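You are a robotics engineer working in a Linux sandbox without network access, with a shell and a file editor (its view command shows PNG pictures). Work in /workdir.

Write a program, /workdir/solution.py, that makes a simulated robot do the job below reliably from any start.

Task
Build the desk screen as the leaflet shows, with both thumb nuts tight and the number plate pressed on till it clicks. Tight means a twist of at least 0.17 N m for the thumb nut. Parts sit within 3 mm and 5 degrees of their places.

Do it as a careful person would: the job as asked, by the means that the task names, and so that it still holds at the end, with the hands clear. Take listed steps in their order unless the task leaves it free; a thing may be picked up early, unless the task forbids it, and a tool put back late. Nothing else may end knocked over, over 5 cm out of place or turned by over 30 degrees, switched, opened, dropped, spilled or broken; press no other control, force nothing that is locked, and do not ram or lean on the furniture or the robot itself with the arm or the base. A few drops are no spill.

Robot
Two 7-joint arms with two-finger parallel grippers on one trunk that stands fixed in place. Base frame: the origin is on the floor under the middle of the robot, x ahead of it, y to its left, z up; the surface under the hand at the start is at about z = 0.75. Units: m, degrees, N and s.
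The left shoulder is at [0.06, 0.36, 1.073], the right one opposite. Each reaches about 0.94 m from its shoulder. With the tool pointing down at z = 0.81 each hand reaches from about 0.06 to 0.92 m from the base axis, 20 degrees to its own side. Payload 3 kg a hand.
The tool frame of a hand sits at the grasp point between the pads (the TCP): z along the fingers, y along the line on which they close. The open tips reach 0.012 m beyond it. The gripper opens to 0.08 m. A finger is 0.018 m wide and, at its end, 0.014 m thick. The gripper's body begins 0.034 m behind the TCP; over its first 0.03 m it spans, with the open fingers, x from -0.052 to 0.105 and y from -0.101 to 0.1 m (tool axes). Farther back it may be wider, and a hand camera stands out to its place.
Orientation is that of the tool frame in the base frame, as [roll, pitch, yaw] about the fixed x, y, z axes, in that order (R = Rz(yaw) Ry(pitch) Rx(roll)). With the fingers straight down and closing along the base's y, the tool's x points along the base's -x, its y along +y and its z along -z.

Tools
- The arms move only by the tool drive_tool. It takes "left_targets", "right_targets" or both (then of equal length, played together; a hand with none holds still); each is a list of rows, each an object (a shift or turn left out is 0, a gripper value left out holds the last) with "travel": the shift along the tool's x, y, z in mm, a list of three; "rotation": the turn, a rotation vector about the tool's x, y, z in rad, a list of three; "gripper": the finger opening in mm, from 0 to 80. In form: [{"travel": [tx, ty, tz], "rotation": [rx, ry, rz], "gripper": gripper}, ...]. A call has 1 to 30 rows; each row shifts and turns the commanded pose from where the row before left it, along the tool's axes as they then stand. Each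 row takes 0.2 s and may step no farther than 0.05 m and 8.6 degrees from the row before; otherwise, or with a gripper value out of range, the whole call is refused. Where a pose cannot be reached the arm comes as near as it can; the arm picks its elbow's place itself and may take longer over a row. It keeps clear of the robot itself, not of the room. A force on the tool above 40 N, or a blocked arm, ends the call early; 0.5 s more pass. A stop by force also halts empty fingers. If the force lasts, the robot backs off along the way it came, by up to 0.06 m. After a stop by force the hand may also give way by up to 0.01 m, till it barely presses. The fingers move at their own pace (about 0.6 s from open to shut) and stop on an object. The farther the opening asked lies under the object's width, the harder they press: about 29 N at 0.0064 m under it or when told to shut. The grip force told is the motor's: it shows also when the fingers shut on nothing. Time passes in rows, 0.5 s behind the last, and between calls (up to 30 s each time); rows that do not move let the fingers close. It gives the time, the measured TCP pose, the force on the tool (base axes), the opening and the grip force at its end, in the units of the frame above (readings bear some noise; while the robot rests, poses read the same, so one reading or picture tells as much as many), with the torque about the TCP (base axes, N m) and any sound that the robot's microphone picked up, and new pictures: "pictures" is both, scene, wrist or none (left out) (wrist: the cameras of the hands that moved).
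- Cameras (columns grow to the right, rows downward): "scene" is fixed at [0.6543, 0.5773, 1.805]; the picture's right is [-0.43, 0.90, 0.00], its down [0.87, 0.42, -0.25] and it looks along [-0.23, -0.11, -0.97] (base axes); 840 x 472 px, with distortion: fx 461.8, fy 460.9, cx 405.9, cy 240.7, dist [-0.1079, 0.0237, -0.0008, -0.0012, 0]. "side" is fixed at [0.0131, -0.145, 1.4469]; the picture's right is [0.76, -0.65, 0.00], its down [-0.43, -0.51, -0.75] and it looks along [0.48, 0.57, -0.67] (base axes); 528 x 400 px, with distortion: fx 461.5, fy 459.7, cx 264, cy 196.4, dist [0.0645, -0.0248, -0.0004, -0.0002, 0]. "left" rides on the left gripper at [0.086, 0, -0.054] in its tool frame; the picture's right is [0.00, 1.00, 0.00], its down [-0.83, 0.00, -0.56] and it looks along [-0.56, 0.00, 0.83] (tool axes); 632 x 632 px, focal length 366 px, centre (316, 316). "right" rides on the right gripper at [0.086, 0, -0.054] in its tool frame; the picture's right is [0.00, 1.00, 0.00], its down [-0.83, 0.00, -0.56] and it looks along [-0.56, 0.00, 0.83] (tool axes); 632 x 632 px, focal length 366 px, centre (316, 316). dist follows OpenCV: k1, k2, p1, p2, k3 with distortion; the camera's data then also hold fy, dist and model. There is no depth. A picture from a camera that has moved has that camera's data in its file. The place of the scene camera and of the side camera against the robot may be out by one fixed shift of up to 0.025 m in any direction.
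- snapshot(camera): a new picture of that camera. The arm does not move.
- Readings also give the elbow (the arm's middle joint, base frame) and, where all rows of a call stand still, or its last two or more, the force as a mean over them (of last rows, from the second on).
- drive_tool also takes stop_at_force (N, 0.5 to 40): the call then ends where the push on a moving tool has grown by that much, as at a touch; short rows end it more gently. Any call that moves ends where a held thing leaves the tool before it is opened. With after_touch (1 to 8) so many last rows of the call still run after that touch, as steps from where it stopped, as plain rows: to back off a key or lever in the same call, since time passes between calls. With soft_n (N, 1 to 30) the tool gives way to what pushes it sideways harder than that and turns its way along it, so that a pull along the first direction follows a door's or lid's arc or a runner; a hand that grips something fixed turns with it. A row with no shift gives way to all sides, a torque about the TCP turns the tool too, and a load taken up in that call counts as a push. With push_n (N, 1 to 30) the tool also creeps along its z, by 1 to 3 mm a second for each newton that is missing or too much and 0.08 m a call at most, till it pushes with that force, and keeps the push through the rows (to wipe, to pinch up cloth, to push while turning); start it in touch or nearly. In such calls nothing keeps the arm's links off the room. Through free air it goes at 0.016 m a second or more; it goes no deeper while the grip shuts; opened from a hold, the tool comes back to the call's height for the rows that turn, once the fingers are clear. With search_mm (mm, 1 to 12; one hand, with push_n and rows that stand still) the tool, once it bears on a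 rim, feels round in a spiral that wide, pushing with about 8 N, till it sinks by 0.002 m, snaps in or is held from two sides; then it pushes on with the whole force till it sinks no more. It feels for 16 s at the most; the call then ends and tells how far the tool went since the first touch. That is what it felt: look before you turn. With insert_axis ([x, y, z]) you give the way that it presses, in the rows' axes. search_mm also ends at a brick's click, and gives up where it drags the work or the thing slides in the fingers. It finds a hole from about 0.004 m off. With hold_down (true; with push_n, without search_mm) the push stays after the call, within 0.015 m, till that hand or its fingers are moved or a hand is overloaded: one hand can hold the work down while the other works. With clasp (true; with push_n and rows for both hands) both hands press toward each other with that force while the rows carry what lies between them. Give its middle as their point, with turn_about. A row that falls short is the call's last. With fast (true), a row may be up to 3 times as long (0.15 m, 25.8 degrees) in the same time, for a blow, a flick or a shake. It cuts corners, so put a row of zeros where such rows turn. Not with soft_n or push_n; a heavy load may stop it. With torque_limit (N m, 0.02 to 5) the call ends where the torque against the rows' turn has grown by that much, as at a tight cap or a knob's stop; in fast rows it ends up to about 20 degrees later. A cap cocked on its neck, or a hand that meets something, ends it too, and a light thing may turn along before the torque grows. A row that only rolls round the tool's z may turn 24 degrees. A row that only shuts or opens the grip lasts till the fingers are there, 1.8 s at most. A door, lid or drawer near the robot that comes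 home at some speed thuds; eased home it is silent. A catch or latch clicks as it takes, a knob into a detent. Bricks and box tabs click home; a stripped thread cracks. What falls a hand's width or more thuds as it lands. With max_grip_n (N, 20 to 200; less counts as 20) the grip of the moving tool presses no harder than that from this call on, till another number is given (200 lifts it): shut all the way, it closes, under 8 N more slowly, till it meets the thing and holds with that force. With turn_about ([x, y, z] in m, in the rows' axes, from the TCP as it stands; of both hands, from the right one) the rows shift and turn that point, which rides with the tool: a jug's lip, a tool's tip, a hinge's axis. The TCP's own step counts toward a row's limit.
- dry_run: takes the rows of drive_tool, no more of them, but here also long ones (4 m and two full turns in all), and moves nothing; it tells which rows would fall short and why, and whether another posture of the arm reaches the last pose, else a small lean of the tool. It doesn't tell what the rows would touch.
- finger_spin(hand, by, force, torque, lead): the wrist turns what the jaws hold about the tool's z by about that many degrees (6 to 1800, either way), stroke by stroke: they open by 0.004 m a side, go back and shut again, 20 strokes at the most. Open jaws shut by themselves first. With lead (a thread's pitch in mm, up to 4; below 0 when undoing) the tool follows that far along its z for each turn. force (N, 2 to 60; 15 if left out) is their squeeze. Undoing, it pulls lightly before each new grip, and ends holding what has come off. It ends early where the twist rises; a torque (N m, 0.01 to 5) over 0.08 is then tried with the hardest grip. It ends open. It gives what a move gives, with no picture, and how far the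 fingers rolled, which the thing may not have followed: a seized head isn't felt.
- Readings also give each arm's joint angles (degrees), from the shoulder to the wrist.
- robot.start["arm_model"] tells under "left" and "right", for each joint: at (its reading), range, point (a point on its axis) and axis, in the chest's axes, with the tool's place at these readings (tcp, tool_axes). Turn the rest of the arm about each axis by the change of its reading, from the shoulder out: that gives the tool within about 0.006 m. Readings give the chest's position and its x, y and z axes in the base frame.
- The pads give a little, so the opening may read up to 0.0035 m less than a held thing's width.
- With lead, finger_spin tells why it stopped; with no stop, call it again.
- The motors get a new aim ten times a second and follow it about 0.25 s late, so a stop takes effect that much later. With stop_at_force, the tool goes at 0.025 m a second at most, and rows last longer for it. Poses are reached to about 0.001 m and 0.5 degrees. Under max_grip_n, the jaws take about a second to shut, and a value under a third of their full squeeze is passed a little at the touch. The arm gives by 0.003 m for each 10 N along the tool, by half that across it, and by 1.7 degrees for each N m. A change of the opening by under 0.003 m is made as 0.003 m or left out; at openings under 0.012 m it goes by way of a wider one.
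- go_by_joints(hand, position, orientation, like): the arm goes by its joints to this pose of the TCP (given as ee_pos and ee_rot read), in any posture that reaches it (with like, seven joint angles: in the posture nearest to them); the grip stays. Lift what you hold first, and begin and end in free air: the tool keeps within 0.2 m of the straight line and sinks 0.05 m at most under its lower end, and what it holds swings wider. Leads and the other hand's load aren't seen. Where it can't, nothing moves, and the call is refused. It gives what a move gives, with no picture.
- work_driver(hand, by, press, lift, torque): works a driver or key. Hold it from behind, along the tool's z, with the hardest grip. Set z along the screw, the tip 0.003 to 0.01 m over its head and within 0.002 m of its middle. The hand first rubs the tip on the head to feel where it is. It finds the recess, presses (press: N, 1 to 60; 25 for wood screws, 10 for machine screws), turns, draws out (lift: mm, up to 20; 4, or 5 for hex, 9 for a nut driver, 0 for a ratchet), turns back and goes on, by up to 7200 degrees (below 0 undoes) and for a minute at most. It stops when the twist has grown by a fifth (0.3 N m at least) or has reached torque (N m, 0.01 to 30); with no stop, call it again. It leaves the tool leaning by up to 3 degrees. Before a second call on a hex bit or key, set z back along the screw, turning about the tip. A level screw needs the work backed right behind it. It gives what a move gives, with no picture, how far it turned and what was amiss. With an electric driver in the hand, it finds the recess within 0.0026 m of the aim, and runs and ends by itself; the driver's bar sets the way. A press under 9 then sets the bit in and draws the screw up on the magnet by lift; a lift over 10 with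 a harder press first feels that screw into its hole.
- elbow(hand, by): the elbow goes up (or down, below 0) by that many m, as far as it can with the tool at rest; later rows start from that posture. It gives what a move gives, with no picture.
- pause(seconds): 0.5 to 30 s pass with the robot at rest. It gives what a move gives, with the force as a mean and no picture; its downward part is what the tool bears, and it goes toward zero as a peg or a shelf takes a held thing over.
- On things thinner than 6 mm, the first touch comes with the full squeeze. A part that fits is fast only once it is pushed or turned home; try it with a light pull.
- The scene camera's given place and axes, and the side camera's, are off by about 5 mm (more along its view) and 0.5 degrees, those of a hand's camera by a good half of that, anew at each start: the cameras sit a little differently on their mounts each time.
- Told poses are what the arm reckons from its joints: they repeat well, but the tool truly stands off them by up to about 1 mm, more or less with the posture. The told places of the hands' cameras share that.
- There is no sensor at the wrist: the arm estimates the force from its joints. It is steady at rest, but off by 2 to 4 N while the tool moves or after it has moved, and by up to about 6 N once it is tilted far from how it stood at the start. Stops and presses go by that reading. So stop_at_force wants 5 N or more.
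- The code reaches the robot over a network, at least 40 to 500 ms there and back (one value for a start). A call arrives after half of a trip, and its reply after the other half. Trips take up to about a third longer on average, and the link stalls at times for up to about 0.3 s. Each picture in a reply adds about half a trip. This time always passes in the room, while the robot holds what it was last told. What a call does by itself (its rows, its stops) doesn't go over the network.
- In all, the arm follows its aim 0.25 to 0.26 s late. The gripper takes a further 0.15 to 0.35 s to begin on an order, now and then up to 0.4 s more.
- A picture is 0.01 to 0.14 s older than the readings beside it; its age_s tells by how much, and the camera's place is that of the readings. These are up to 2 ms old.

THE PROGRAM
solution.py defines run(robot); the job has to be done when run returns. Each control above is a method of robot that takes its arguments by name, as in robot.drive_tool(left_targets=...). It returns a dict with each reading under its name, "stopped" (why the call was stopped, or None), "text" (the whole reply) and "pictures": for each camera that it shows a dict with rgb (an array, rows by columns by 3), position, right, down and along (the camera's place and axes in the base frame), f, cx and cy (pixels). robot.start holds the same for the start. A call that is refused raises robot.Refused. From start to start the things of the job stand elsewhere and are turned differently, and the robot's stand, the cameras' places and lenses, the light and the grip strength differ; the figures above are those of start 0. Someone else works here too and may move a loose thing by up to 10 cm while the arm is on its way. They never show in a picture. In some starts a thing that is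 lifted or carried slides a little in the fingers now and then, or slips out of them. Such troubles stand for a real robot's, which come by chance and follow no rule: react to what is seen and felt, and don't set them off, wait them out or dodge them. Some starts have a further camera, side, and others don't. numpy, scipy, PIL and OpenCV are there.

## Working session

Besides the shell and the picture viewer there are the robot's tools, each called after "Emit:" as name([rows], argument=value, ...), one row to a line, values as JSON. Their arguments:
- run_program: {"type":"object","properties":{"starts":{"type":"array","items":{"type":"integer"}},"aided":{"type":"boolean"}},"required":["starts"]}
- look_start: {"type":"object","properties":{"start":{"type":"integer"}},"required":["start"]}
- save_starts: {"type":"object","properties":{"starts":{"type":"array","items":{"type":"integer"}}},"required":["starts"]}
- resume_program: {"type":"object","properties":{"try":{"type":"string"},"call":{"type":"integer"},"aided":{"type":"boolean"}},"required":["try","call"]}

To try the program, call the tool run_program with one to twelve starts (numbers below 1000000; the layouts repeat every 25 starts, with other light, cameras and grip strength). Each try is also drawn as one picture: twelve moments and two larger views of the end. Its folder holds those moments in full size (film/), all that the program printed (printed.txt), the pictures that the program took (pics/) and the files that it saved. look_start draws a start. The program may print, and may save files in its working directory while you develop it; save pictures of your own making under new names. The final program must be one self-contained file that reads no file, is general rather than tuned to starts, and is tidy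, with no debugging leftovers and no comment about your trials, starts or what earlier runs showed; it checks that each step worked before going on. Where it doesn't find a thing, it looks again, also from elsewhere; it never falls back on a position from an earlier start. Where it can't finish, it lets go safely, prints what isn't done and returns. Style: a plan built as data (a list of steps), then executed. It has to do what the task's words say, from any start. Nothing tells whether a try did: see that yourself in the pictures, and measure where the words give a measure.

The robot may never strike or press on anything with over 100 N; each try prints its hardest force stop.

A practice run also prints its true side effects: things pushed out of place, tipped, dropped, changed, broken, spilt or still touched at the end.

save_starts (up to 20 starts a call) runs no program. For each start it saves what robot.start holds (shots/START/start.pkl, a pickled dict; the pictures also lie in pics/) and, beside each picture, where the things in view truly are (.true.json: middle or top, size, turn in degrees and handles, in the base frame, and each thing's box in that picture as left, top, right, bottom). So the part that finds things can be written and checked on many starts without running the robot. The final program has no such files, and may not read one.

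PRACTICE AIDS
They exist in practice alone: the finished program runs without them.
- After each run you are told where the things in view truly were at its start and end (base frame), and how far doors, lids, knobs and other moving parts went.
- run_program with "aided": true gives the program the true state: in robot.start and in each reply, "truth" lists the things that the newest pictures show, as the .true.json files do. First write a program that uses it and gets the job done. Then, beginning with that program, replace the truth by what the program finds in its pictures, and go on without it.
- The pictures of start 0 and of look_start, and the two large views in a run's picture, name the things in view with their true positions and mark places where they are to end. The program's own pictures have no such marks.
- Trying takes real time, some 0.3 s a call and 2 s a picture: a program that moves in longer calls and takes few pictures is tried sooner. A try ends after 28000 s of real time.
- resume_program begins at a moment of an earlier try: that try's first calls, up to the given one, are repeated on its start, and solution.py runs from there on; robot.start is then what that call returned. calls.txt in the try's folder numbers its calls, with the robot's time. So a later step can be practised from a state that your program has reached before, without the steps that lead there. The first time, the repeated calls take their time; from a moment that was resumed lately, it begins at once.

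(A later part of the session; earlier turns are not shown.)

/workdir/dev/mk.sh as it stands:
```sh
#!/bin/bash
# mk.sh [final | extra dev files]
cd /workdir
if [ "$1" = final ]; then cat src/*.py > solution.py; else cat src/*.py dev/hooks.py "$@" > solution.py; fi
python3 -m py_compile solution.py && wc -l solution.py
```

```bash
cd /workdir && cat src/f_cell.py dev/hooks.py dev/lg.sh dev/ed.py
```

```text
# ---------------------------------------------------------------- the table and what is on it

class Cell:
    """The robot and what it knows of the table."""

    SURE = 0.45

    def __init__(self, robot):
        self.robot, self.reading = robot, robot.start
        self.parts = new_kit()
        self.arms = {hand: Arm(self, hand) for hand in HANDS}
        self.foot = self.parts['foot']
        self.boards = [self.parts['fittings board'], self.parts['panel stand']]
        self.sounds, self.retries = [], 0

    def note(self, reply):
        self.reading = reply
        if reply.get('heard'):
            self.sounds.append(reply['heard'])
        return reply

    def known(self):
        return [p for p in self.parts.values() if p.pose is not None]

    def standing(self):
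        return [p for p in self.known() if not p.holder]

    def like(self, shape):
        return [p for p in self.parts.values() if p.shape is shape]

    def carried_by(self, base):
        """The parts that go along when a board or the foot is moved."""
        if base is self.foot:
            return [p for p in self.standing() if p.fitted]
        return [p for p in self.parts.values() if p.board == base.name and not (p.holder or p.fitted or p.strayed)]

    def base_of(self, part):
        return self.foot if part.fitted else self.parts.get(part.board, part)

    def ground(self, point):
        """The height of the board or the table under a point."""
        spot = vec(*point[:2], TABLE + BOARD_TOP / 2)[None]
        return TABLE + BOARD_TOP * any(board.shape.contains(board.pose.inv(spot))[0] for board in self.boards)

    def outside(self, points):
        """How far each point lies outside the area between the shoulders, the boards and the foot."""
        corners = [p[:2] for arm in self.arms.values() for p in (arm.shoulder, arm.parking.p)]
        for base in (self.foot, *self.boards):
            if base.pose is not None:
                corners += list(base.pose(list(itertools.product(*base.shape.boxes[0])))[:, :2])
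        sides = ConvexHull(corners).equations
        return (points[:, :2] @ sides[:, :2].T + sides[:, 2]).max(1)

    def make_way(self, mover):
        """Parks the other arm."""
        for arm in self.arms.values():
            if arm is not mover and np.linalg.norm(arm.aim.p - arm.parking.p) > 30:
                arm.glide(arm.route(arm.parking))

    def nearest_arm(self, point):
        return min(self.arms.values(), key=lambda arm: np.linalg.norm(point[:2] - arm.shoulder[:2]))

    def calibrated_arm(self, point):
        """The arm with a measured camera that reaches a point best."""
        reach = lambda arm: arm.ease(Pose((*point[:2], TABLE + 240), pointing(arm.bearing(point))))
        return max((arm for arm in self.arms.values() if arm.calibrated), key=lambda arm: min(reach(arm), 20) - 0.01 * np.linalg.norm(arm.aim.p - point))

    def overview(self, point, arm=None, yaw=0.0):
        """A picture of the table round a point, from well above."""
        arm = arm or self.nearest_arm(point)
        yaw += arm.bearing(point)
        choices = []
        for pitch, back in ((20, 120), (10, 160), (0, 200), (0, 260), (-10, 320), (20, 40), (30, 0)):
            R = pointing(yaw, pitch)
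            camera = vec(*point[:2], TABLE + 410) - turn(EZ, yaw) @ vec(back, 0, 0)
            choices.append(Pose(camera - R @ CAMERA.p, R))
        return arm.look(max(choices, key=lambda tool: min(arm.ease(tool), 25)), None if arm.held else 80)

    def in_sight(self, arm, tool, part, spots):
        """The share of a part's edges round the least visible of those spots that the camera would see."""
        trial = copy.copy(arm.last_view)
        trial.opening, trial.shift = arm.opening if arm.held else 80, Pose()
        trial.tools = {arm.hand: tool, arm.other.hand: arm.other.aim}
        shown = Outline(trial, part, self.known()).points
        near = lambda points, spot: (np.linalg.norm(points - spot, axis=1) < 30).sum()
        return min(near(shown, spot) / near(part.shape.points, spot) for spot in spots)

    def vantage(self, arm, yaws, part, spots):
        """A tool pose, if possible with one of those headings, from which the camera sees spots on a part from near by."""
        middle, half = part.pose(np.mean(spots, 0)), np.linalg.norm(spots[0] - spots[-1]) / 2
        stances = [*itertools.product((25, 65, 110, 160), (0, 45, -45, 80, -80), yaws, [0]),
                   *itertools.product((65, 160, 230, 300), [0], arm.bearing(middle) + vec(0, 30, -30, 60, -60), (0, -20))]
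        best = None
        for back, side, yaw, pitch in stances:
            cost = 0.3 * (back + abs(side)) + 40 * (yaw not in yaws) + abs(pitch) / 4
            if best and cost > best[0]:
                continue
            R, camera = pointing(yaw, pitch), vec(-back - 0.7 * half, side, max(130, 0.6 * back) + 0.6 * half)
            tool = Pose(middle + turn(EZ, yaw) @ camera - R @ CAMERA.p, R)
            while arm.room(tool, None if arm.held else 80) < arm.MARGIN + 2 and cost < 200:
                tool, cost = tool.raised(10), cost + 3
            cost += 300 * max(0.0, 0.55 - self.in_sight(arm, tool, part, spots))
            cost += 10 * max(0.0, 12 - arm.ease(tool)) + 2 * max(0.0, arm.overhang(tool) - (0 if arm.held else 50))
            if best is None or cost < best[0]:
                best = cost, tool
        return best[1]

    def lookout(self, arm, part, spots):
        """A tool pose from which an arm's camera sees spots on a part in the other hand from the side, or None."""
        pose = part.holder.aim @ part.pose
        choices = []
        for yaw, distance, dip in itertools.product(range(0, 360, 12), (280, 340, 410), (20, 35)):
            R = pointing(yaw, dip - 51)
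            tool = Pose(pose(np.mean(spots, 0)) - distance * turn(EZ, yaw) @ turn(EY, dip) @ EX - R @ CAMERA.p, R)
            askew = abs(wrap(yaw - pose.yaw - 90, 180))
            cost = 0.2 * distance + 0.025 * askew ** 2 + 0.2 * max(0, abs(arm.swing(tool)) - 60)
            choices.append((cost + 5 * max(0.0, 40 - arm.ease(tool)) + max(0.0, self.outside(tool.p[None])[0]), tool))
        best = None
        for cost, tool in sorted(choices, key=lambda choice: choice[0]):
            if best and cost > best[0]:
                break
            holder = part.holder
            aside = np.cross(unit((holder.aim.p - holder.shoulder) * (1, 1, 0)), tool.p - holder.aim.p)[2] * arm.side
            if aside > 60 and arm.ease(tool) > 5 and arm.room(tool, 80) > 55:
                cost += 300 * max(0.0, 0.5 - self.in_sight(arm, tool, part, spots))
                if best is None or cost < best[0]:
                    best = cost, tool

    def as_one(self, base):
        """A base with all that it carries as a single part, and the other things."""
        members = [base, *self.carried_by(base)]
        group = Group([(p.shape, base.pose.inv @ p.pose) for p in members])
        return Part(base.name, group, pose=base.pose, floor=base.floor), [p for p in self.known() if p not in members]

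    def orient(self, view):
        """Corrects where a picture was taken from by the screen as it stands; tells whether that is still in its place."""
        screen, others = self.as_one(self.foot)
        screen.lean = 0.2
        mark = locate([view], screen, others, (5, 5, 3, 0, 0, 0.7))
        view.shift = self.foot.pose @ screen.pose.inv
        return mark > self.SURE and np.linalg.norm(screen.pose.p - self.foot.pose.p) < 6

    def lay_out(self, board, pose):
        """Puts a board's parts where they belong on it."""
        board.pose = pose
        for part in self.carried_by(board):
            part.pose, part.floor = pose @ part.home, TABLE + part.home.p[2]

    def weigh_board(self, view, board, guess):
        """Fits a board near a guess and tells how well the picture shows it with its parts."""
        self.lay_out(board, guess)
        whole, others = self.as_one(board)
        for span in ((14, 14, 0, 0, 0, 4), (3, 3, 0, 0, 0, 1)):
            slide([view], whole, others, span)
        refine([view], [whole], others, (3, 2))
        self.lay_out(board, whole.pose)
        marks = [support([view], board, self.known())] * 2
        for part in self.carried_by(board):
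            slide([view], part, self.known(), (2.5, 2.5, 0, 0, 0, 0))
            marks.append(support([view], part, self.known()))
        return np.mean(marks)

    def identify_board(self, view, around, boards):
        """Finds which of the boards, if any, a picture shows near a point."""
        places = wooden_boards([view], around - 320, around + 320)
        places = [p for p in places if np.linalg.norm(p[:2] - around) < 160][:1]
        before = {p: (p.pose, p.floor) for p in self.parts.values()}
        best = 0.6, before
        for (x, y, yaw), board, flip in itertools.product(places, boards, (0, 180)):
            if board.pose is not None and abs(wrap(yaw + flip - board.pose.yaw)) > 90:
                continue
            mark = self.weigh_board(view, board, flat(x, y, TABLE, yaw + flip))
            if mark > best[0]:
                best = mark, {p: (p.pose, p.floor) for p in self.parts.values()}
            self.restore(before)
        self.restore(best[1])
        return best[1] is not before

    @staticmethod
    def restore(state):
        for part, (pose, floor) in state.items():
            part.pose, part.floor = pose, floor

    def identify(self, view, part, floors, around, radius, expected=()):
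        """Searches a picture for a part where it may be expected, and upright at one of those heights near a point."""
        trial, others = copy.copy(part), [p for p in self.known() if p is not part]
        if part is self.foot and self.carried_by(part):
            trial, others = self.as_one(part)
        guesses = [pose for floor in floors for pose in likely_places(view, part.shape, floor, around, radius)]
        guesses = [pose for pose in guesses if abs(self.ground(pose.p) - pose.p[2]) < 1]
        best = self.SURE + (0 if part is self.foot else 0.2 - 0.03 * self.retries), None, None
        for guess in (*expected, *guesses):
            trial.pose, trial.floor = guess, guess.p[2]
            mark = locate([view], trial, others, (5, 4, 0, 0, 0, 1.5)) + 0.15 * (guess in expected)
            rivals = [p for p in others if (p.shape is part.shape if guess in expected else p not in self.boards)]
            if mark > best[0] and all(gap(part.shape, trial.pose, p.shape, p.pose) > 0.5 for p in rivals):
                best = mark, trial.pose, trial.floor
        if best[1] is not None:
            self.move_to(part, best[1])
            part.floor = best[2]
        return best[1] is not None

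    def move_to(self, base, pose):
        """Takes note that a thing stands elsewhere, with all that it carries."""
        if base is self.foot and base.pose is not None:
            pose = pose @ flat(0, 0, 0, 180 * (abs(wrap(pose.yaw - base.pose.yaw)) > 90))
            for part in self.carried_by(base):
                part.pose = pose @ base.pose.inv @ part.pose
        base.pose = pose

    def fixed_views(self, reply):
        return [View(picture) for name, picture in reply['pictures'].items() if name not in HANDS]

    def survey(self):
        """Finds both boards and the foot."""
        views = self.fixed_views(self.reading)
        for arm in self.arms.values():
            views.append(arm.view())
            calibrate_by_pads(views[-1])
        for arm in self.arms.values():
            arm.glide(arm.between(arm.aim, arm.aim.raised(max(0, TABLE + 340 - arm.aim.p[2]))))
        for sweep in ([], [(520, 600), (520, -300)], [(650, 150), (400, 150), (520, -650)]):
            if sweep:
                self.make_way(None)
                views = self.fixed_views(self.robot.snapshot(camera='scene')) + [self.overview(vec(*p)) for p in sweep]
            for x, y, _ in wooden_boards(views, vec(150, -950), vec(1150, 1150))[:3]:
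                missing, spot = [b for b in self.boards if b.pose is None], vec(x, y)
                if missing and all(np.linalg.norm(b.pose.p[:2] - spot) > 180 for b in self.boards if b not in missing):
                    self.identify_board(self.overview(spot), spot, missing)
            if all(board.pose is not None for board in self.boards):
                break
        else:
            raise Trouble('the boards with the parts are not to be seen')
        middle = (self.boards[0].pose.p + self.boards[1].pose.p) / 2
        outward = unit(np.cross(self.boards[1].pose.p - middle, EZ))
        for out, yaw in ((0, 0), (120, 0), (-80, 30), (50, -40)):
            spot = middle + out * outward
            if self.identify(self.overview(spot, yaw=yaw), self.foot, [TABLE], spot, 200):
                return
        raise Trouble('the foot is not to be seen')

    def calibrate(self, arm):
        """Measures how the camera sits on the hand, from the finger pads and a board seen from three sides."""
        if arm.calibrated:
            return
        board = min(self.boards, key=lambda b: np.linalg.norm(b.pose.p - arm.shoulder))
        parts, views = [board, *self.carried_by(board)], []
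        for swing, back in ((-55, 60), (0, 110), (55, 60)):
            choices = []
            for more in (0, 50, 100, 150):
                R = pointing(arm.bearing(board.pose.p) + swing, 10)
                camera = board.pose.p + back * unit(R[:, 0] * (1, 1, 0)) + 320 * EZ
                camera += more * unit((arm.shoulder - camera) * (1, 1, 0))
                choices.append(Pose(camera - R @ CAMERA.p, R))
            views.append(arm.look(max(choices, key=lambda tool: min(arm.ease(tool), 20)), 80))
        pads = Part('pads', pad_outline(arm.opening), pose=Pose(), holder=arm)
        mount = arm.mount
        for part in parts:
            slide(views, part, self.known(), (3, 3, 0, 0, 0, 0.7))
        refine(views, [*parts, pads], self.known(), (4, 3, 2, 1.5), calibrate=arm)
        arm.calibrated = min(support([view], board, self.known()) for view in views) > self.SURE
        if not arm.calibrated:
            arm.mount, board.strayed = mount, True
            raise Trouble(f'the {board.name} is not where it was')

    def search(self, part):
        """Looks round for a thing that may not be where it was; what has slipped may have fallen into its place."""
        base, around = self.base_of(part), part.pose.p
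        for yaw in (0, 40, -40):
            view = self.overview(base.pose.p if part.fitted else around, yaw=yaw + 15 * (self.retries - 1))
            if base is self.foot:
                found = self.identify(view, base, [TABLE], base.pose.p, 150, [flat(*base.pose.p[:2], TABLE, base.pose.yaw)])
            else:
                found = base in self.boards and self.identify_board(view, base.pose.p[:2], [base])
                if part not in self.boards:
                    home = flat(*base.pose.p[:2], TABLE, base.pose.yaw) @ part.home
                    seats = [self.foot.pose @ place for place in part.places if part.shape is not NUT]
                    seats = [seat for seat in seats if np.linalg.norm((seat.p - around)[:2]) < 25]
                    found = self.identify(view, part, [TABLE + BOARD_TOP, TABLE], around, 150, [home, *seats])
                    part.fitted = found and part.shape is not PLATE and any(part.floor == seat.p[2] for seat in seats)
            if found:
                part.strayed = False
                return
        raise Trouble(f'the {part.name} is not to be seen')

    def measure(self, view, part, span=(4, 4, 0, 0, 0, 1.5), sure=SURE):
        """Measures a part that should be about where it was."""
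        was, best = part.pose, (-1.0, None)
        upright = flat(*was.p[:2], part.floor, was.yaw)
        for start in (was, *(upright @ flat(0, 0, z, yaw) for z, yaw in ((0, 0), (1, 1.5), (1, -1.5), (-1, 0)))):
            part.pose = start
            best = max(best, (locate([view], part, self.known(), span), part.pose), key=lambda found: found[0])
            if best[0] > 0.6:
                break
        part.pose = best[1]
        if best[0] < sure - 0.03 * self.retries:
            part.pose, part.strayed = was, True
            raise Trouble(f'the {part.name} is not where it was')

    def check(self, view, part):
        """Makes sure that a part has not been moved since it was measured."""
        was = part.pose
        mark = locate([view], part, self.known(), (2, 2, 0, 0, 0, 0.5), axes=(1,))
        shift, part.pose = part.pose.step_from(was), was
        if mark < 0.42 - 0.05 * self.retries or abs(shift[1]) > 3:
            part.strayed = True
            raise Trouble(f'the {part.name} is not where it was')

    def study(self, arm, yaws, sights):
        """Measures parts from near by; after trouble, from other sides. sights: parts with the spots that matter."""
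        yaws = [yaw + (0, 0, 25, -25, 50, -50)[self.retries % 6] for yaw in yaws]
        for part, spots in sights:
            self.measure(arm.look(self.vantage(arm, yaws, part, spots), None if arm.held else 80), part)


# ======== DEV HOOKS
import pickle, time
np.set_printoptions(precision=2, suppress=True, linewidth=220)
_print = print
def print(*a, **k):
    with open('log.txt', 'a') as f: _print(*a, file=f)
    if k.get('loud') or not str(a[0]).startswith('['): _print(*a)
def restore(cell, run, last=999):
    import glob
    for f in sorted(glob.glob(f'/workdir/runs/{run}/v*.pkl'))[:last]:
        d = pickle.load(open(f, 'rb')); cell.arms[d['hand']].mount = Pose(*d['mount'])
    for k, (pose, floor, holder, fitted, board) in d['state'].items():
        p = cell.parts[k]; p.pose = None if pose is None else Pose(*pose); p.floor = floor; p.holder = cell.arms.get(holder); p.fitted = fitted; p.board = board
        if p.holder: p.holder.held = p
    for arm in cell.arms.values(): arm.calibrated = True; arm.view()
DEV = {'n': 0, 'cell': None, 'save': True}
def clock(): return f"[{DEV['cell'].reading['clock']:6.1f} #{DEV.get('calls',0)}]" if DEV['cell'] else ''
def fmt(p): return f'{p.p} y{p.yaw:.2f} t{p.tilt:.2f}'
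def _wrap(obj, name, after):
    orig = getattr(obj, name) if not isinstance(obj, dict) else obj[name]
    def f(*a, **k):
        r = orig(*a, **k); after(r, *a, **k); return r
    if isinstance(obj, dict): obj[name] = f
    else: setattr(obj, name, f)
def _init(r, self, robot):
    DEV['cell'] = self
_wrap(Cell, '__init__', _init)
def _note(r, self, reply):
    DEV['calls'] = DEV.get('calls', 0) + 1
    extra = [l for l in reply['text'].split('\n') if not l.startswith(('left_', 'right_', 'chest', 'clock', 'left joints', 'right joints', 'truth'))]
    if extra: print(clock(), 'TEXT', ' | '.join(extra)[:420], *[(h[0], self.arms[h].pose.p, self.arms[h].force) for h in HANDS if self.arms[h].held])
    if reply.get('truth'):
        for o in reply['truth']:
            if 'size' not in o: continue
            old = DEV.setdefault('truth', {}).setdefault(o['name'], [])
            c = np.array(o['centre']) * 1000
            if not any(np.linalg.norm(c - x) < 2.5 for x in old):
                old.append(c)
                if DEV['calls'] > 1: print(clock(), 'truth', o['name'], c, o['yaw'], o['tilt'])
_wrap(Cell, 'note', _note)
def _view(r, self):
    DEV['n'] += 1; r.id = DEV['n']
    c = self.cell
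    state = {n: (None if p.pose is None else (p.pose.p, p.pose.R), p.floor, p.holder.hand if p.holder else None, p.fitted, p.board) for n, p in c.parts.items()}
    pic = c.reading.get('pictures', {}).get(self.hand)
    if pic is not None and DEV['save']:
        cv2.imwrite(f'v{r.id:03d}.png', pic['rgb'][:, :, ::-1])
        pickle.dump({'pic': {k: v for k, v in pic.items() if k != 'rgb'}, 'hand': self.hand, 'tools': {h: (t.p, t.R) for h, t in r.tools.items()}, 'opening': r.opening, 'mount': (self.mount.p, self.mount.R), 'state': state, 'truth': c.reading.get('truth')}, open(f'v{r.id:03d}.pkl', 'wb'))
_wrap(Arm, 'view', _view)
_locate = locate
def locate(views, part, others, *a, **k):
    was = part.pose; r = _locate(views, part, others, *a, **k)
    print(clock(), 'locate', part.name, 'HELD' if part.holder else '', [v.id for v in views], f'q{r:.2f}', 'moved', part.pose.step_from(was, pivot_of(part)), fmt(part.pose))
    return r
_wrap(Cell, 'weigh_board', lambda r, self, view, board, guess: print(clock(), 'weigh', board.name, view.id, f'q{r:.2f}', fmt(board.pose)))
_wrap(Cell, 'calibrate', lambda r, self, arm: None if getattr(arm, 'said', 0) or setattr(arm, 'said', 1) else print(clock(), 'calibrated', arm.hand, arm.mount.step_from(CAMERA)))
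_wrap(Arm, 'grip', lambda r, self, opening: print(clock(), 'grip', opening, self.opening, self.cell.reading[self.hand + '_finger_force'], self.force))
_wrap(Arm, 'feel', lambda r, self, goal, *a, **k: print(clock(), 'feel', r, 'miss', self.pose.minus(goal), 'F', self.force, 'T', self.cell.reading[self.hand + '_ft_torque'], 'q', np.round(self.cell.reading[self.hand + '_joint angles']).astype(int)))
_wrap(Arm, 'settle', lambda r, self, goal, points, *a, **k: print(clock(), 'settle', (self.pose(points) - goal(points)).ravel()))
_trouble = Trouble.__init__
def _tr(self, *a): print(clock(), 'TROUBLE', type(self).__name__, *a); _trouble(self, *a)
Trouble.__init__ = _tr

_wrap(globals(), 'best_transfer', lambda r, cell, part: print(clock(), 'TRANSFER', part.name, r.arm.hand, round(r.ease), 'place', r.place.p, 'grip', r.grip.p, round(180 - r.grip.tilt)))
_wrap(globals(), 'lower', lambda r, cell, arm, *a: print(clock(), 'LOWERED', arm.held.name, (arm.pose @ arm.held.pose).step_from(r), arm.force))
_wrap(globals(), 'carry_out', lambda r, cell, step: print(clock(), 'STEP', step.what, r, cell.retries))
_wrap(Arm, 'twist', lambda r, self, *a, **k: print(clock(), 'twist', a, k, r and r[:70], round(heading(self.pose), 1), np.round(self.cell.reading[self.hand + '_joint angles']).astype(int)))
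#!/bin/bash
# lg.sh run start from-call to-call [grep -v pattern]
d=$(ls -d /workdir/runs/$(printf %03d $1)_start$2); f=$d/log.txt; [ -f $f ] || f=$d/printed.txt
awk -v a=$3 -v b=$4 '{if (match($0,/#[0-9]+\]/)) n=substr($0,RSTART+1,RLENGTH-2)+0} n>=a && n<=b' $f | grep -Ev "${5:-xxxx}" | sed -E 's/the force on the tool changed by as much.*got//; s/\[ *[0-9.]+ #/[#/; s/ +/ /g; s/array//g' | cut -c1-${W:-200}
def sub(f,a,b):
    f='/workdir/src/'+f if '/' not in f else f
    s=open(f).read(); assert s.count(a)==1,(f,a[:60],s.count(a)); open(f,'w').write(s.replace(a,b))
```

```bash
cd /workdir && cp -r src dev/src_v3 && dev/mk.sh
```

```text
1792 solution.py
```

Emit:
run_program(starts=[32,34,36,9,26,27,37,38], aided=true)

```text
start 32: the program ran to its end; ended at 661 s after 197 calls; force stops 0; side effects: none; picture: runs/021_start32/film.png
truly, at the start (base frame, m): screen foot middle [0.516, 0.427, 0.769], turned 35.0 degrees; grooved post middle [0.537, 0.148, 0.862], turned -74.0 degrees; grooved post middle [0.614, 0.17, 0.862], turned 16.0 degrees; pin board middle [0.488, 0.797, 0.804], turned 24.0 degrees; joining rail middle [0.53, 0.701, 0.782], turned 24.0 degrees; frosted pane middle [0.51, 0.747, 0.787], turned 24.0 degrees; top rail middle [0.535, 0.044, 0.777], turned 16.0 degrees; thumb nut middle [0.503, 0.083, 0.779], turned -74.0 degrees; thumb nut middle [0.59, 0.108, 0.78], turned -74.0 degrees; number plate middle [0.426, 0.117, 0.792], turned 16.0 degrees; fittings board middle [0.52, 0.097, 0.761], turned -74.0 degrees; panel stand middle [0.508, 0.752, 0.761], turned -66.0 degrees; screen leaflet middle [0.808, 0.638, 0.883], turned -89.0 degrees
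truly, at the end (base frame, m): screen foot middle [0.516, 0.427, 0.769], turned 35.0 degrees; grooved post middle [0.393, 0.341, 0.869], turned 35.0 degrees; grooved post middle [0.639, 0.514, 0.87], turned -145.0 degrees; pin board middle [0.515, 0.427, 0.838], turned 35.0 degrees; joining rail middle [0.515, 0.427, 0.893], turned 35.0 degrees; frosted pane middle [0.515, 0.427, 0.927], turned 35.0 degrees; top rail middle [0.515, 0.428, 0.963], turned 35.0 degrees; thumb nut middle [0.503, 0.083, 0.779], turned -74.0 degrees; thumb nut middle [0.341, 0.224, 0.762], turned -88.0 degrees; number plate middle [0.426, 0.117, 0.792], turned 16.0 degrees
While trying to screw the first thumb nut tight: the first thumb nut is not where it was
While trying to screw the first thumb nut tight: the first thumb nut came off its stud
While trying to screw the first thumb nut tight: the first thumb nut is not to be seen
While trying to screw the first thumb nut tight: the first thumb nut is not to be seen
While trying to screw the first thumb nut tight: the first thumb nut is not where it was
While trying to screw the first thumb nut tight: the first thumb nut is not where it was
Not done: screw the first thumb nut tight; screw the second thumb nut tight; press the number plate on till it clicks

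start 34: the program ran to its end; ended at 1188 s after 261 calls; force stops 0; side effects: none; picture: runs/021_start34/film.png
truly, at the start (base frame, m): screen foot middle [0.747, -0.042, 0.769], turned -32.0 degrees; grooved post middle [0.597, -0.111, 0.862], turned -140.0 degrees; grooved post middle [0.648, -0.172, 0.862], turned -50.0 degrees; pin board middle [0.879, 0.25, 0.804], turned -25.0 degrees; joining rail middle [0.834, 0.155, 0.782], turned -25.0 degrees; frosted pane middle [0.856, 0.201, 0.787], turned -25.0 degrees; top rail middle [0.501, -0.152, 0.777], turned -50.0 degrees; thumb nut middle [0.524, -0.107, 0.779], turned -140.0 degrees; thumb nut middle [0.582, -0.175, 0.78], turned -140.0 degrees; number plate middle [0.523, -0.023, 0.792], turned -50.0 degrees; light switch rocker middle [0.802, -0.449, 1.193], turned to 7.0 degrees (shut -7.0, open 7.0); fittings board middle [0.543, -0.117, 0.761], turned -140.0 degrees
truly, at the end (base frame, m): screen foot middle [0.701, -0.042, 0.769], turned -50.0 degrees; grooved post middle [0.799, -0.156, 0.869], turned 129.0 degrees; grooved post middle [0.604, 0.072, 0.869], turned -51.0 degrees; pin board middle [0.701, -0.042, 0.838], turned -49.0 degrees; joining rail middle [0.701, -0.042, 0.893], turned -49.0 degrees; frosted pane middle [0.701, -0.042, 0.927], turned -49.0 degrees; top rail middle [0.701, -0.042, 0.963], turned -50.0 degrees; thumb nut middle [0.801, -0.159, 0.975], turned -74.0 degrees; thumb nut middle [0.602, 0.075, 0.975], turned -50.0 degrees; number plate middle [0.701, -0.042, 0.988], turned -50.0 degrees
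truly, parts that move: light switch rocker turns from -7 (shut) to 7 (open) degrees: 7 at the start, 7 to 7 on the way, 7 at the end
The desk screen is built.

start 36: the program ran to its end; ended at 1069 s after 242 calls; force stops 0; side effects: none; picture: runs/021_start36/film.png
truly, at the start (base frame, m): screen foot middle [0.557, 0.086, 0.769], turned 156.0 degrees; grooved post middle [0.663, -0.161, 0.862], turned -110.0 degrees; grooved post middle [0.738, -0.189, 0.862], turned -20.0 degrees; pin board middle [0.554, 0.479, 0.804], turned -9.0 degrees; joining rail middle [0.537, 0.375, 0.782], turned -9.0 degrees; frosted pane middle [0.545, 0.424, 0.787], turned -9.0 degrees; top rail middle [0.601, -0.245, 0.777], turned -20.0 degrees; thumb nut middle [0.598, -0.194, 0.779], turned -110.0 degrees; thumb nut middle [0.683, -0.225, 0.78], turned -110.0 degrees; number plate middle [0.555, -0.122, 0.792], turned -20.0 degrees; fittings board middle [0.62, -0.193, 0.761], turned -110.0 degrees; panel stand middle [0.546, 0.429, 0.761], turned -99.0 degrees; light switch rocker middle [0.985, -0.2, 1.193], turned to 7.0 degrees (shut -7.0, open 7.0)
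truly, at the end (base frame, m): screen foot middle [0.557, 0.086, 0.769], turned 156.0 degrees; grooved post middle [0.693, 0.025, 0.869], turned 155.0 degrees; grooved post middle [0.42, 0.148, 0.869], turned -25.0 degrees; pin board middle [0.557, 0.087, 0.838], turned -24.0 degrees; joining rail middle [0.557, 0.087, 0.893], turned -24.0 degrees; frosted pane middle [0.557, 0.086, 0.927], turned -24.0 degrees; top rail middle [0.556, 0.087, 0.963], turned -24.0 degrees; thumb nut middle [0.416, 0.15, 0.975], turned 130.0 degrees; thumb nut middle [0.697, 0.023, 0.975], turned 147.0 degrees; number plate middle [0.556, 0.087, 0.988], turned -24.0 degrees; panel stand middle [0.546, 0.429, 0.761], turned -99.0 degrees
truly, parts that move: light switch rocker turns from -7 (shut) to 7 (open) degrees: 7 at the start, 7 to 7 on the way, 7 at the end
The desk screen is built.

start 9: the program ran to its end; ended at 1129 s after 256 calls; force stops 0; side effects: none; picture: runs/021_start9/film.png
truly, at the start (base frame, m): screen foot middle [0.747, -0.042, 0.769], turned -32.0 degrees; grooved post middle [0.597, -0.111, 0.862], turned -140.0 degrees; grooved post middle [0.648, -0.172, 0.862], turned -50.0 degrees; pin board middle [0.879, 0.25, 0.804], turned -25.0 degrees; joining rail middle [0.834, 0.155, 0.782], turned -25.0 degrees; frosted pane middle [0.856, 0.201, 0.787], turned -25.0 degrees; top rail middle [0.501, -0.152, 0.777], turned -50.0 degrees; thumb nut middle [0.524, -0.107, 0.779], turned -140.0 degrees; thumb nut middle [0.582, -0.175, 0.78], turned -140.0 degrees; number plate middle [0.523, -0.023, 0.792], turned -50.0 degrees; fittings board middle [0.543, -0.117, 0.761], turned -140.0 degrees; light switch rocker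 middle [0.802, -0.449, 1.193], turned to 7.0 degrees (shut -7.0, open 7.0); panel stand middle [0.858, 0.205, 0.761], turned -115.0 degrees
truly, at the end (base frame, m): screen foot middle [0.7, -0.041, 0.769], turned -50.0 degrees; grooved post middle [0.797, -0.155, 0.869], turned 129.0 degrees; grooved post middle [0.603, 0.074, 0.869], turned -51.0 degrees; pin board middle [0.7, -0.04, 0.838], turned -50.0 degrees; joining rail middle [0.7, -0.041, 0.893], turned -50.0 degrees; frosted pane middle [0.7, -0.04, 0.927], turned -50.0 degrees; top rail middle [0.7, -0.041, 0.963], turned -49.0 degrees; thumb nut middle [0.8, -0.158, 0.975], turned -77.0 degrees; thumb nut middle [0.6, 0.077, 0.975], turned -43.0 degrees; number plate middle [0.7, -0.041, 0.988], turned -50.0 degrees
truly, parts that move: light switch rocker turns from -7 (shut) to 7 (open) degrees: 7 at the start, 7 to 7 on the way, 7 at the end
The desk screen is built.

start 26: the program ran to its end; ended at 1075 s after 253 calls; force stops 0; side effects: none; picture: runs/021_start26/film.png
truly, at the start (base frame, m): screen foot middle [0.476, 0.405, 0.769], turned -12.0 degrees; grooved post middle [0.515, 0.248, 0.862], turned -95.0 degrees; grooved post middle [0.594, 0.241, 0.862], turned -5.0 degrees; pin board middle [0.461, 0.825, 0.804], turned -10.0 degrees; joining rail middle [0.443, 0.721, 0.782], turned -10.0 degrees; frosted pane middle [0.452, 0.77, 0.787], turned -10.0 degrees; top rail middle [0.476, 0.151, 0.777], turned -5.0 degrees; thumb nut middle [0.46, 0.199, 0.779], turned -95.0 degrees; thumb nut middle [0.55, 0.192, 0.78], turned -95.0 degrees; number plate middle [0.4, 0.257, 0.792], turned -5.0 degrees; fittings board middle [0.481, 0.205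, 0.761], turned -95.0 degrees
truly, at the end (base frame, m): screen foot middle [0.477, 0.422, 0.769], turned -18.0 degrees; grooved post middle [0.334, 0.468, 0.869], turned -18.0 degrees; grooved post middle [0.62, 0.376, 0.869], turned 161.0 degrees; pin board middle [0.477, 0.422, 0.838], turned -18.0 degrees; joining rail middle [0.477, 0.422, 0.893], turned -18.0 degrees; frosted pane middle [0.477, 0.422, 0.927], turned -18.0 degrees; top rail middle [0.477, 0.422, 0.963], turned -18.0 degrees; thumb nut middle [0.624, 0.375, 0.975], turned 75.0 degrees; thumb nut middle [0.33, 0.469, 0.975], turned -8.0 degrees; number plate middle [0.477, 0.422, 0.988], turned -18.0 degrees
While trying to screw the second thumb nut tight: the second thumb nut has to be taken anew
The desk screen is built.

start 27: the program ran to its end; ended at 1041 s after 231 calls; force stops 0; side effects: none; picture: runs/021_start27/film.png
truly, at the start (base frame, m): screen foot middle [0.513, 0.466, 0.769], turned -19.0 degrees; grooved post middle [0.57, 0.146, 0.862], turned -100.0 degrees; grooved post middle [0.649, 0.132, 0.862], turned -10.0 degrees; pin board middle [0.503, 0.8, 0.804], turned 13.0 degrees; joining rail middle [0.526, 0.697, 0.782], turned 13.0 degrees; frosted pane middle [0.515, 0.746, 0.787], turned 13.0 degrees; top rail middle [0.523, 0.053, 0.777], turned -10.0 degrees; thumb nut middle [0.512, 0.103, 0.779], turned -100.0 degrees; thumb nut middle [0.601, 0.087, 0.78], turned -100.0 degrees; number plate middle [0.457, 0.166, 0.792], turned -10.0 degrees; fittings board middle [0.533, 0.107, 0.761], turned -100.0 degrees; panel stand middle [0.514, 0.751, 0.761], turned -77.0 degrees
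truly, at the end (base frame, m): screen foot middle [0.513, 0.466, 0.769], turned -19.0 degrees; grooved post middle [0.371, 0.514, 0.87], turned -20.0 degrees; grooved post middle [0.655, 0.418, 0.869], turned 160.0 degrees; pin board middle [0.513, 0.466, 0.838], turned -19.0 degrees; joining rail middle [0.513, 0.466, 0.893], turned -19.0 degrees; frosted pane middle [0.513, 0.466, 0.927], turned -19.0 degrees; top rail middle [0.513, 0.467, 0.963], turned -19.0 degrees; thumb nut middle [0.659, 0.417, 0.975], turned 70.0 degrees; thumb nut middle [0.368, 0.516, 0.975], turned 15.0 degrees; number plate middle [0.513, 0.467, 0.988], turned -19.0 degrees
truly, parts that move: light switch rocker turns from -7 (shut) to 7 (open) degrees: 7 at the start, 7 to 7 on the way, 7 at the end
The desk screen is built.

start 37: the program ran to its end; ended at 1078 s after 243 calls; force stops 0; side effects: none; picture: runs/021_start37/film.png
truly, at the start (base frame, m): screen foot middle [0.527, 0.07, 0.769], turned 134.0 degrees; grooved post middle [0.588, -0.196, 0.862], turned -80.0 degrees; grooved post middle [0.667, -0.182, 0.862], turned 10.0 degrees; pin board middle [0.534, 0.417, 0.804], turned -16.0 degrees; joining rail middle [0.504, 0.316, 0.782], turned -16.0 degrees; frosted pane middle [0.518, 0.364, 0.787], turned -16.0 degrees; top rail middle [0.576, -0.299, 0.777], turned 10.0 degrees; thumb nut middle [0.548, -0.257, 0.779], turned -80.0 degrees; thumb nut middle [0.637, -0.241, 0.78], turned -80.0 degrees; number plate middle [0.475, -0.216, 0.792], turned 10.0 degrees; panel stand middle [0.52, 0.369, 0.761], turned -106.0 degrees; fittings board middle [0.566, -0.245, 0.761], turned -80.0 degrees; screen leaflet middle [0.825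, 0.33, 0.883], turned -90.0 degrees; light switch rocker middle [0.935, -0.25, 1.193], turned to 7.0 degrees (shut -7.0, open 7.0)
truly, at the end (base frame, m): screen foot middle [0.527, 0.07, 0.769], turned 134.0 degrees; grooved post middle [0.422, 0.178, 0.869], turned -46.0 degrees; grooved post middle [0.632, -0.037, 0.869], turned 133.0 degrees; pin board middle [0.527, 0.071, 0.838], turned -46.0 degrees; joining rail middle [0.527, 0.071, 0.893], turned -46.0 degrees; frosted pane middle [0.527, 0.071, 0.927], turned -46.0 degrees; top rail middle [0.528, 0.07, 0.963], turned -45.0 degrees; thumb nut middle [0.635, -0.04, 0.975], turned 172.0 degrees; thumb nut middle [0.42, 0.181, 0.975], turned 105.0 degrees; number plate middle [0.528, 0.07, 0.988], turned -46.0 degrees; panel stand middle [0.52, 0.369, 0.761], turned -106.0 degrees
truly, parts that move: light switch rocker turns from -7 (shut) to 7 (open) degrees: 7 at the start, 7 to 7 on the way, 7 at the end
While trying to screw the first thumb nut tight: the first thumb nut is not where it was
The desk screen is built.

start 38: the program ran to its end; ended at 1101 s after 244 calls; force stops 0; side effects: none; picture: runs/021_start38/film.png
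truly, at the start (base frame, m): screen foot middle [0.558, 0.399, 0.769], turned 4.0 degrees; grooved post middle [0.557, 0.197, 0.862], turned -96.0 degrees; grooved post middle [0.636, 0.188, 0.862], turned -6.0 degrees; pin board middle [0.478, 0.789, 0.804], turned 7.0 degrees; joining rail middle [0.491, 0.685, 0.782], turned 7.0 degrees; frosted pane middle [0.485, 0.735, 0.787], turned 7.0 degrees; top rail middle [0.516, 0.1, 0.777], turned -6.0 degrees; thumb nut middle [0.501, 0.149, 0.779], turned -96.0 degrees; thumb nut middle [0.591, 0.14, 0.78], turned -96.0 degrees; number plate middle [0.442, 0.209, 0.792], turned -6.0 degrees; fittings board middle [0.522, 0.155, 0.761], turned -96.0 degrees; panel stand middle [0.484, 0.74, 0.761], turned -83.0 degrees
truly, at the end (base frame, m): screen foot middle [0.558, 0.399, 0.769], turned 4.0 degrees; grooved post middle [0.408, 0.387, 0.87], turned 4.0 degrees; grooved post middle [0.707, 0.409, 0.87], turned -177.0 degrees; pin board middle [0.558, 0.398, 0.838], turned 4.0 degrees; joining rail middle [0.558, 0.398, 0.893], turned 4.0 degrees; frosted pane middle [0.558, 0.398, 0.927], turned 4.0 degrees; top rail middle [0.558, 0.398, 0.963], turned 4.0 degrees; thumb nut middle [0.711, 0.408, 0.976], turned 79.0 degrees; thumb nut middle [0.405, 0.387, 0.976], turned -31.0 degrees; number plate middle [0.558, 0.398, 0.988], turned 4.0 degrees
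truly, parts that move: light switch rocker turns from -7 (shut) to 7 (open) degrees: 7 at the start, 7 to 7 on the way, 7 at the end
While trying to stand the first post in its socket: the first post slid in the fingers
The desk screen is built.
```

```bash
cd /workdir && grep -n "TROUBLE\|STEP\|dbg" runs/021_start32/log.txt | cut -c1-220
```

```text
11:[  30.5 #8] STEP find the kit True 0
12:[  30.5 #8] STEP bring the foot within reach True 0
30:[dbg] lift first post -0.4
49:[  94.8 #28] STEP stand the first post in its socket True 0
66:[dbg] lift second post -1.0
86:[ 155.5 #49] STEP stand the second post in its socket True 0
104:[dbg] lift pin board -1.6
136:[dbg] height pin board 0.85 [0. 0. 0. 0. 0. 0.]
137:[ 228.6 #73] STEP slide the pin board into the grooves True 0
155:[dbg] lift joining rail -0.3
187:[dbg] height joining rail 0.88 [0. 0. 0. 0. 0. 0.]
188:[ 304.4 #96] STEP slide the joining rail onto the pin board True 0
206:[dbg] lift frosted pane 0.1
238:[dbg] height frosted pane 0.89 [0.  1.5 0.  0.  0.  0. ]
239:[ 385.2 #121] STEP slide the frosted pane into the joining rail True 0
257:[dbg] lift top rail 0.4
294:[dbg] height top rail 0.92 [0. 0. 0. 0. 0. 0.]
295:[ 466.6 #150] STEP lay the top rail over the studs True 0
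303:[ 491.5 #156] TROUBLE Trouble the first thumb nut is not where it was
331:[dbg] lift first thumb nut -1.3
334:[dbg] nut slid 0.28 [0. 0. 0.]
341:[dbg] nut height 9.19900219235285
343:[dbg] nut slid 0.33 [0. 0. 0.]
348:[dbg] nut height 8.499002192352805
355:[dbg] nut height after 8.599002192352827
359:[ 567.3 #177] TROUBLE Trouble the first thumb nut came off its stud
381:[ 583.0 #182] TROUBLE Trouble the first thumb nut is not to be seen
401:[ 596.5 #185] TROUBLE Trouble the first thumb nut is not to be seen
429:[ 630.2 #191] TROUBLE Trouble the first thumb nut is not where it was
445:[ 652.3 #195] TROUBLE Trouble the first thumb nut is not where it was
447:[ 652.3 #195] STEP screw the first thumb nut tight False 5
```

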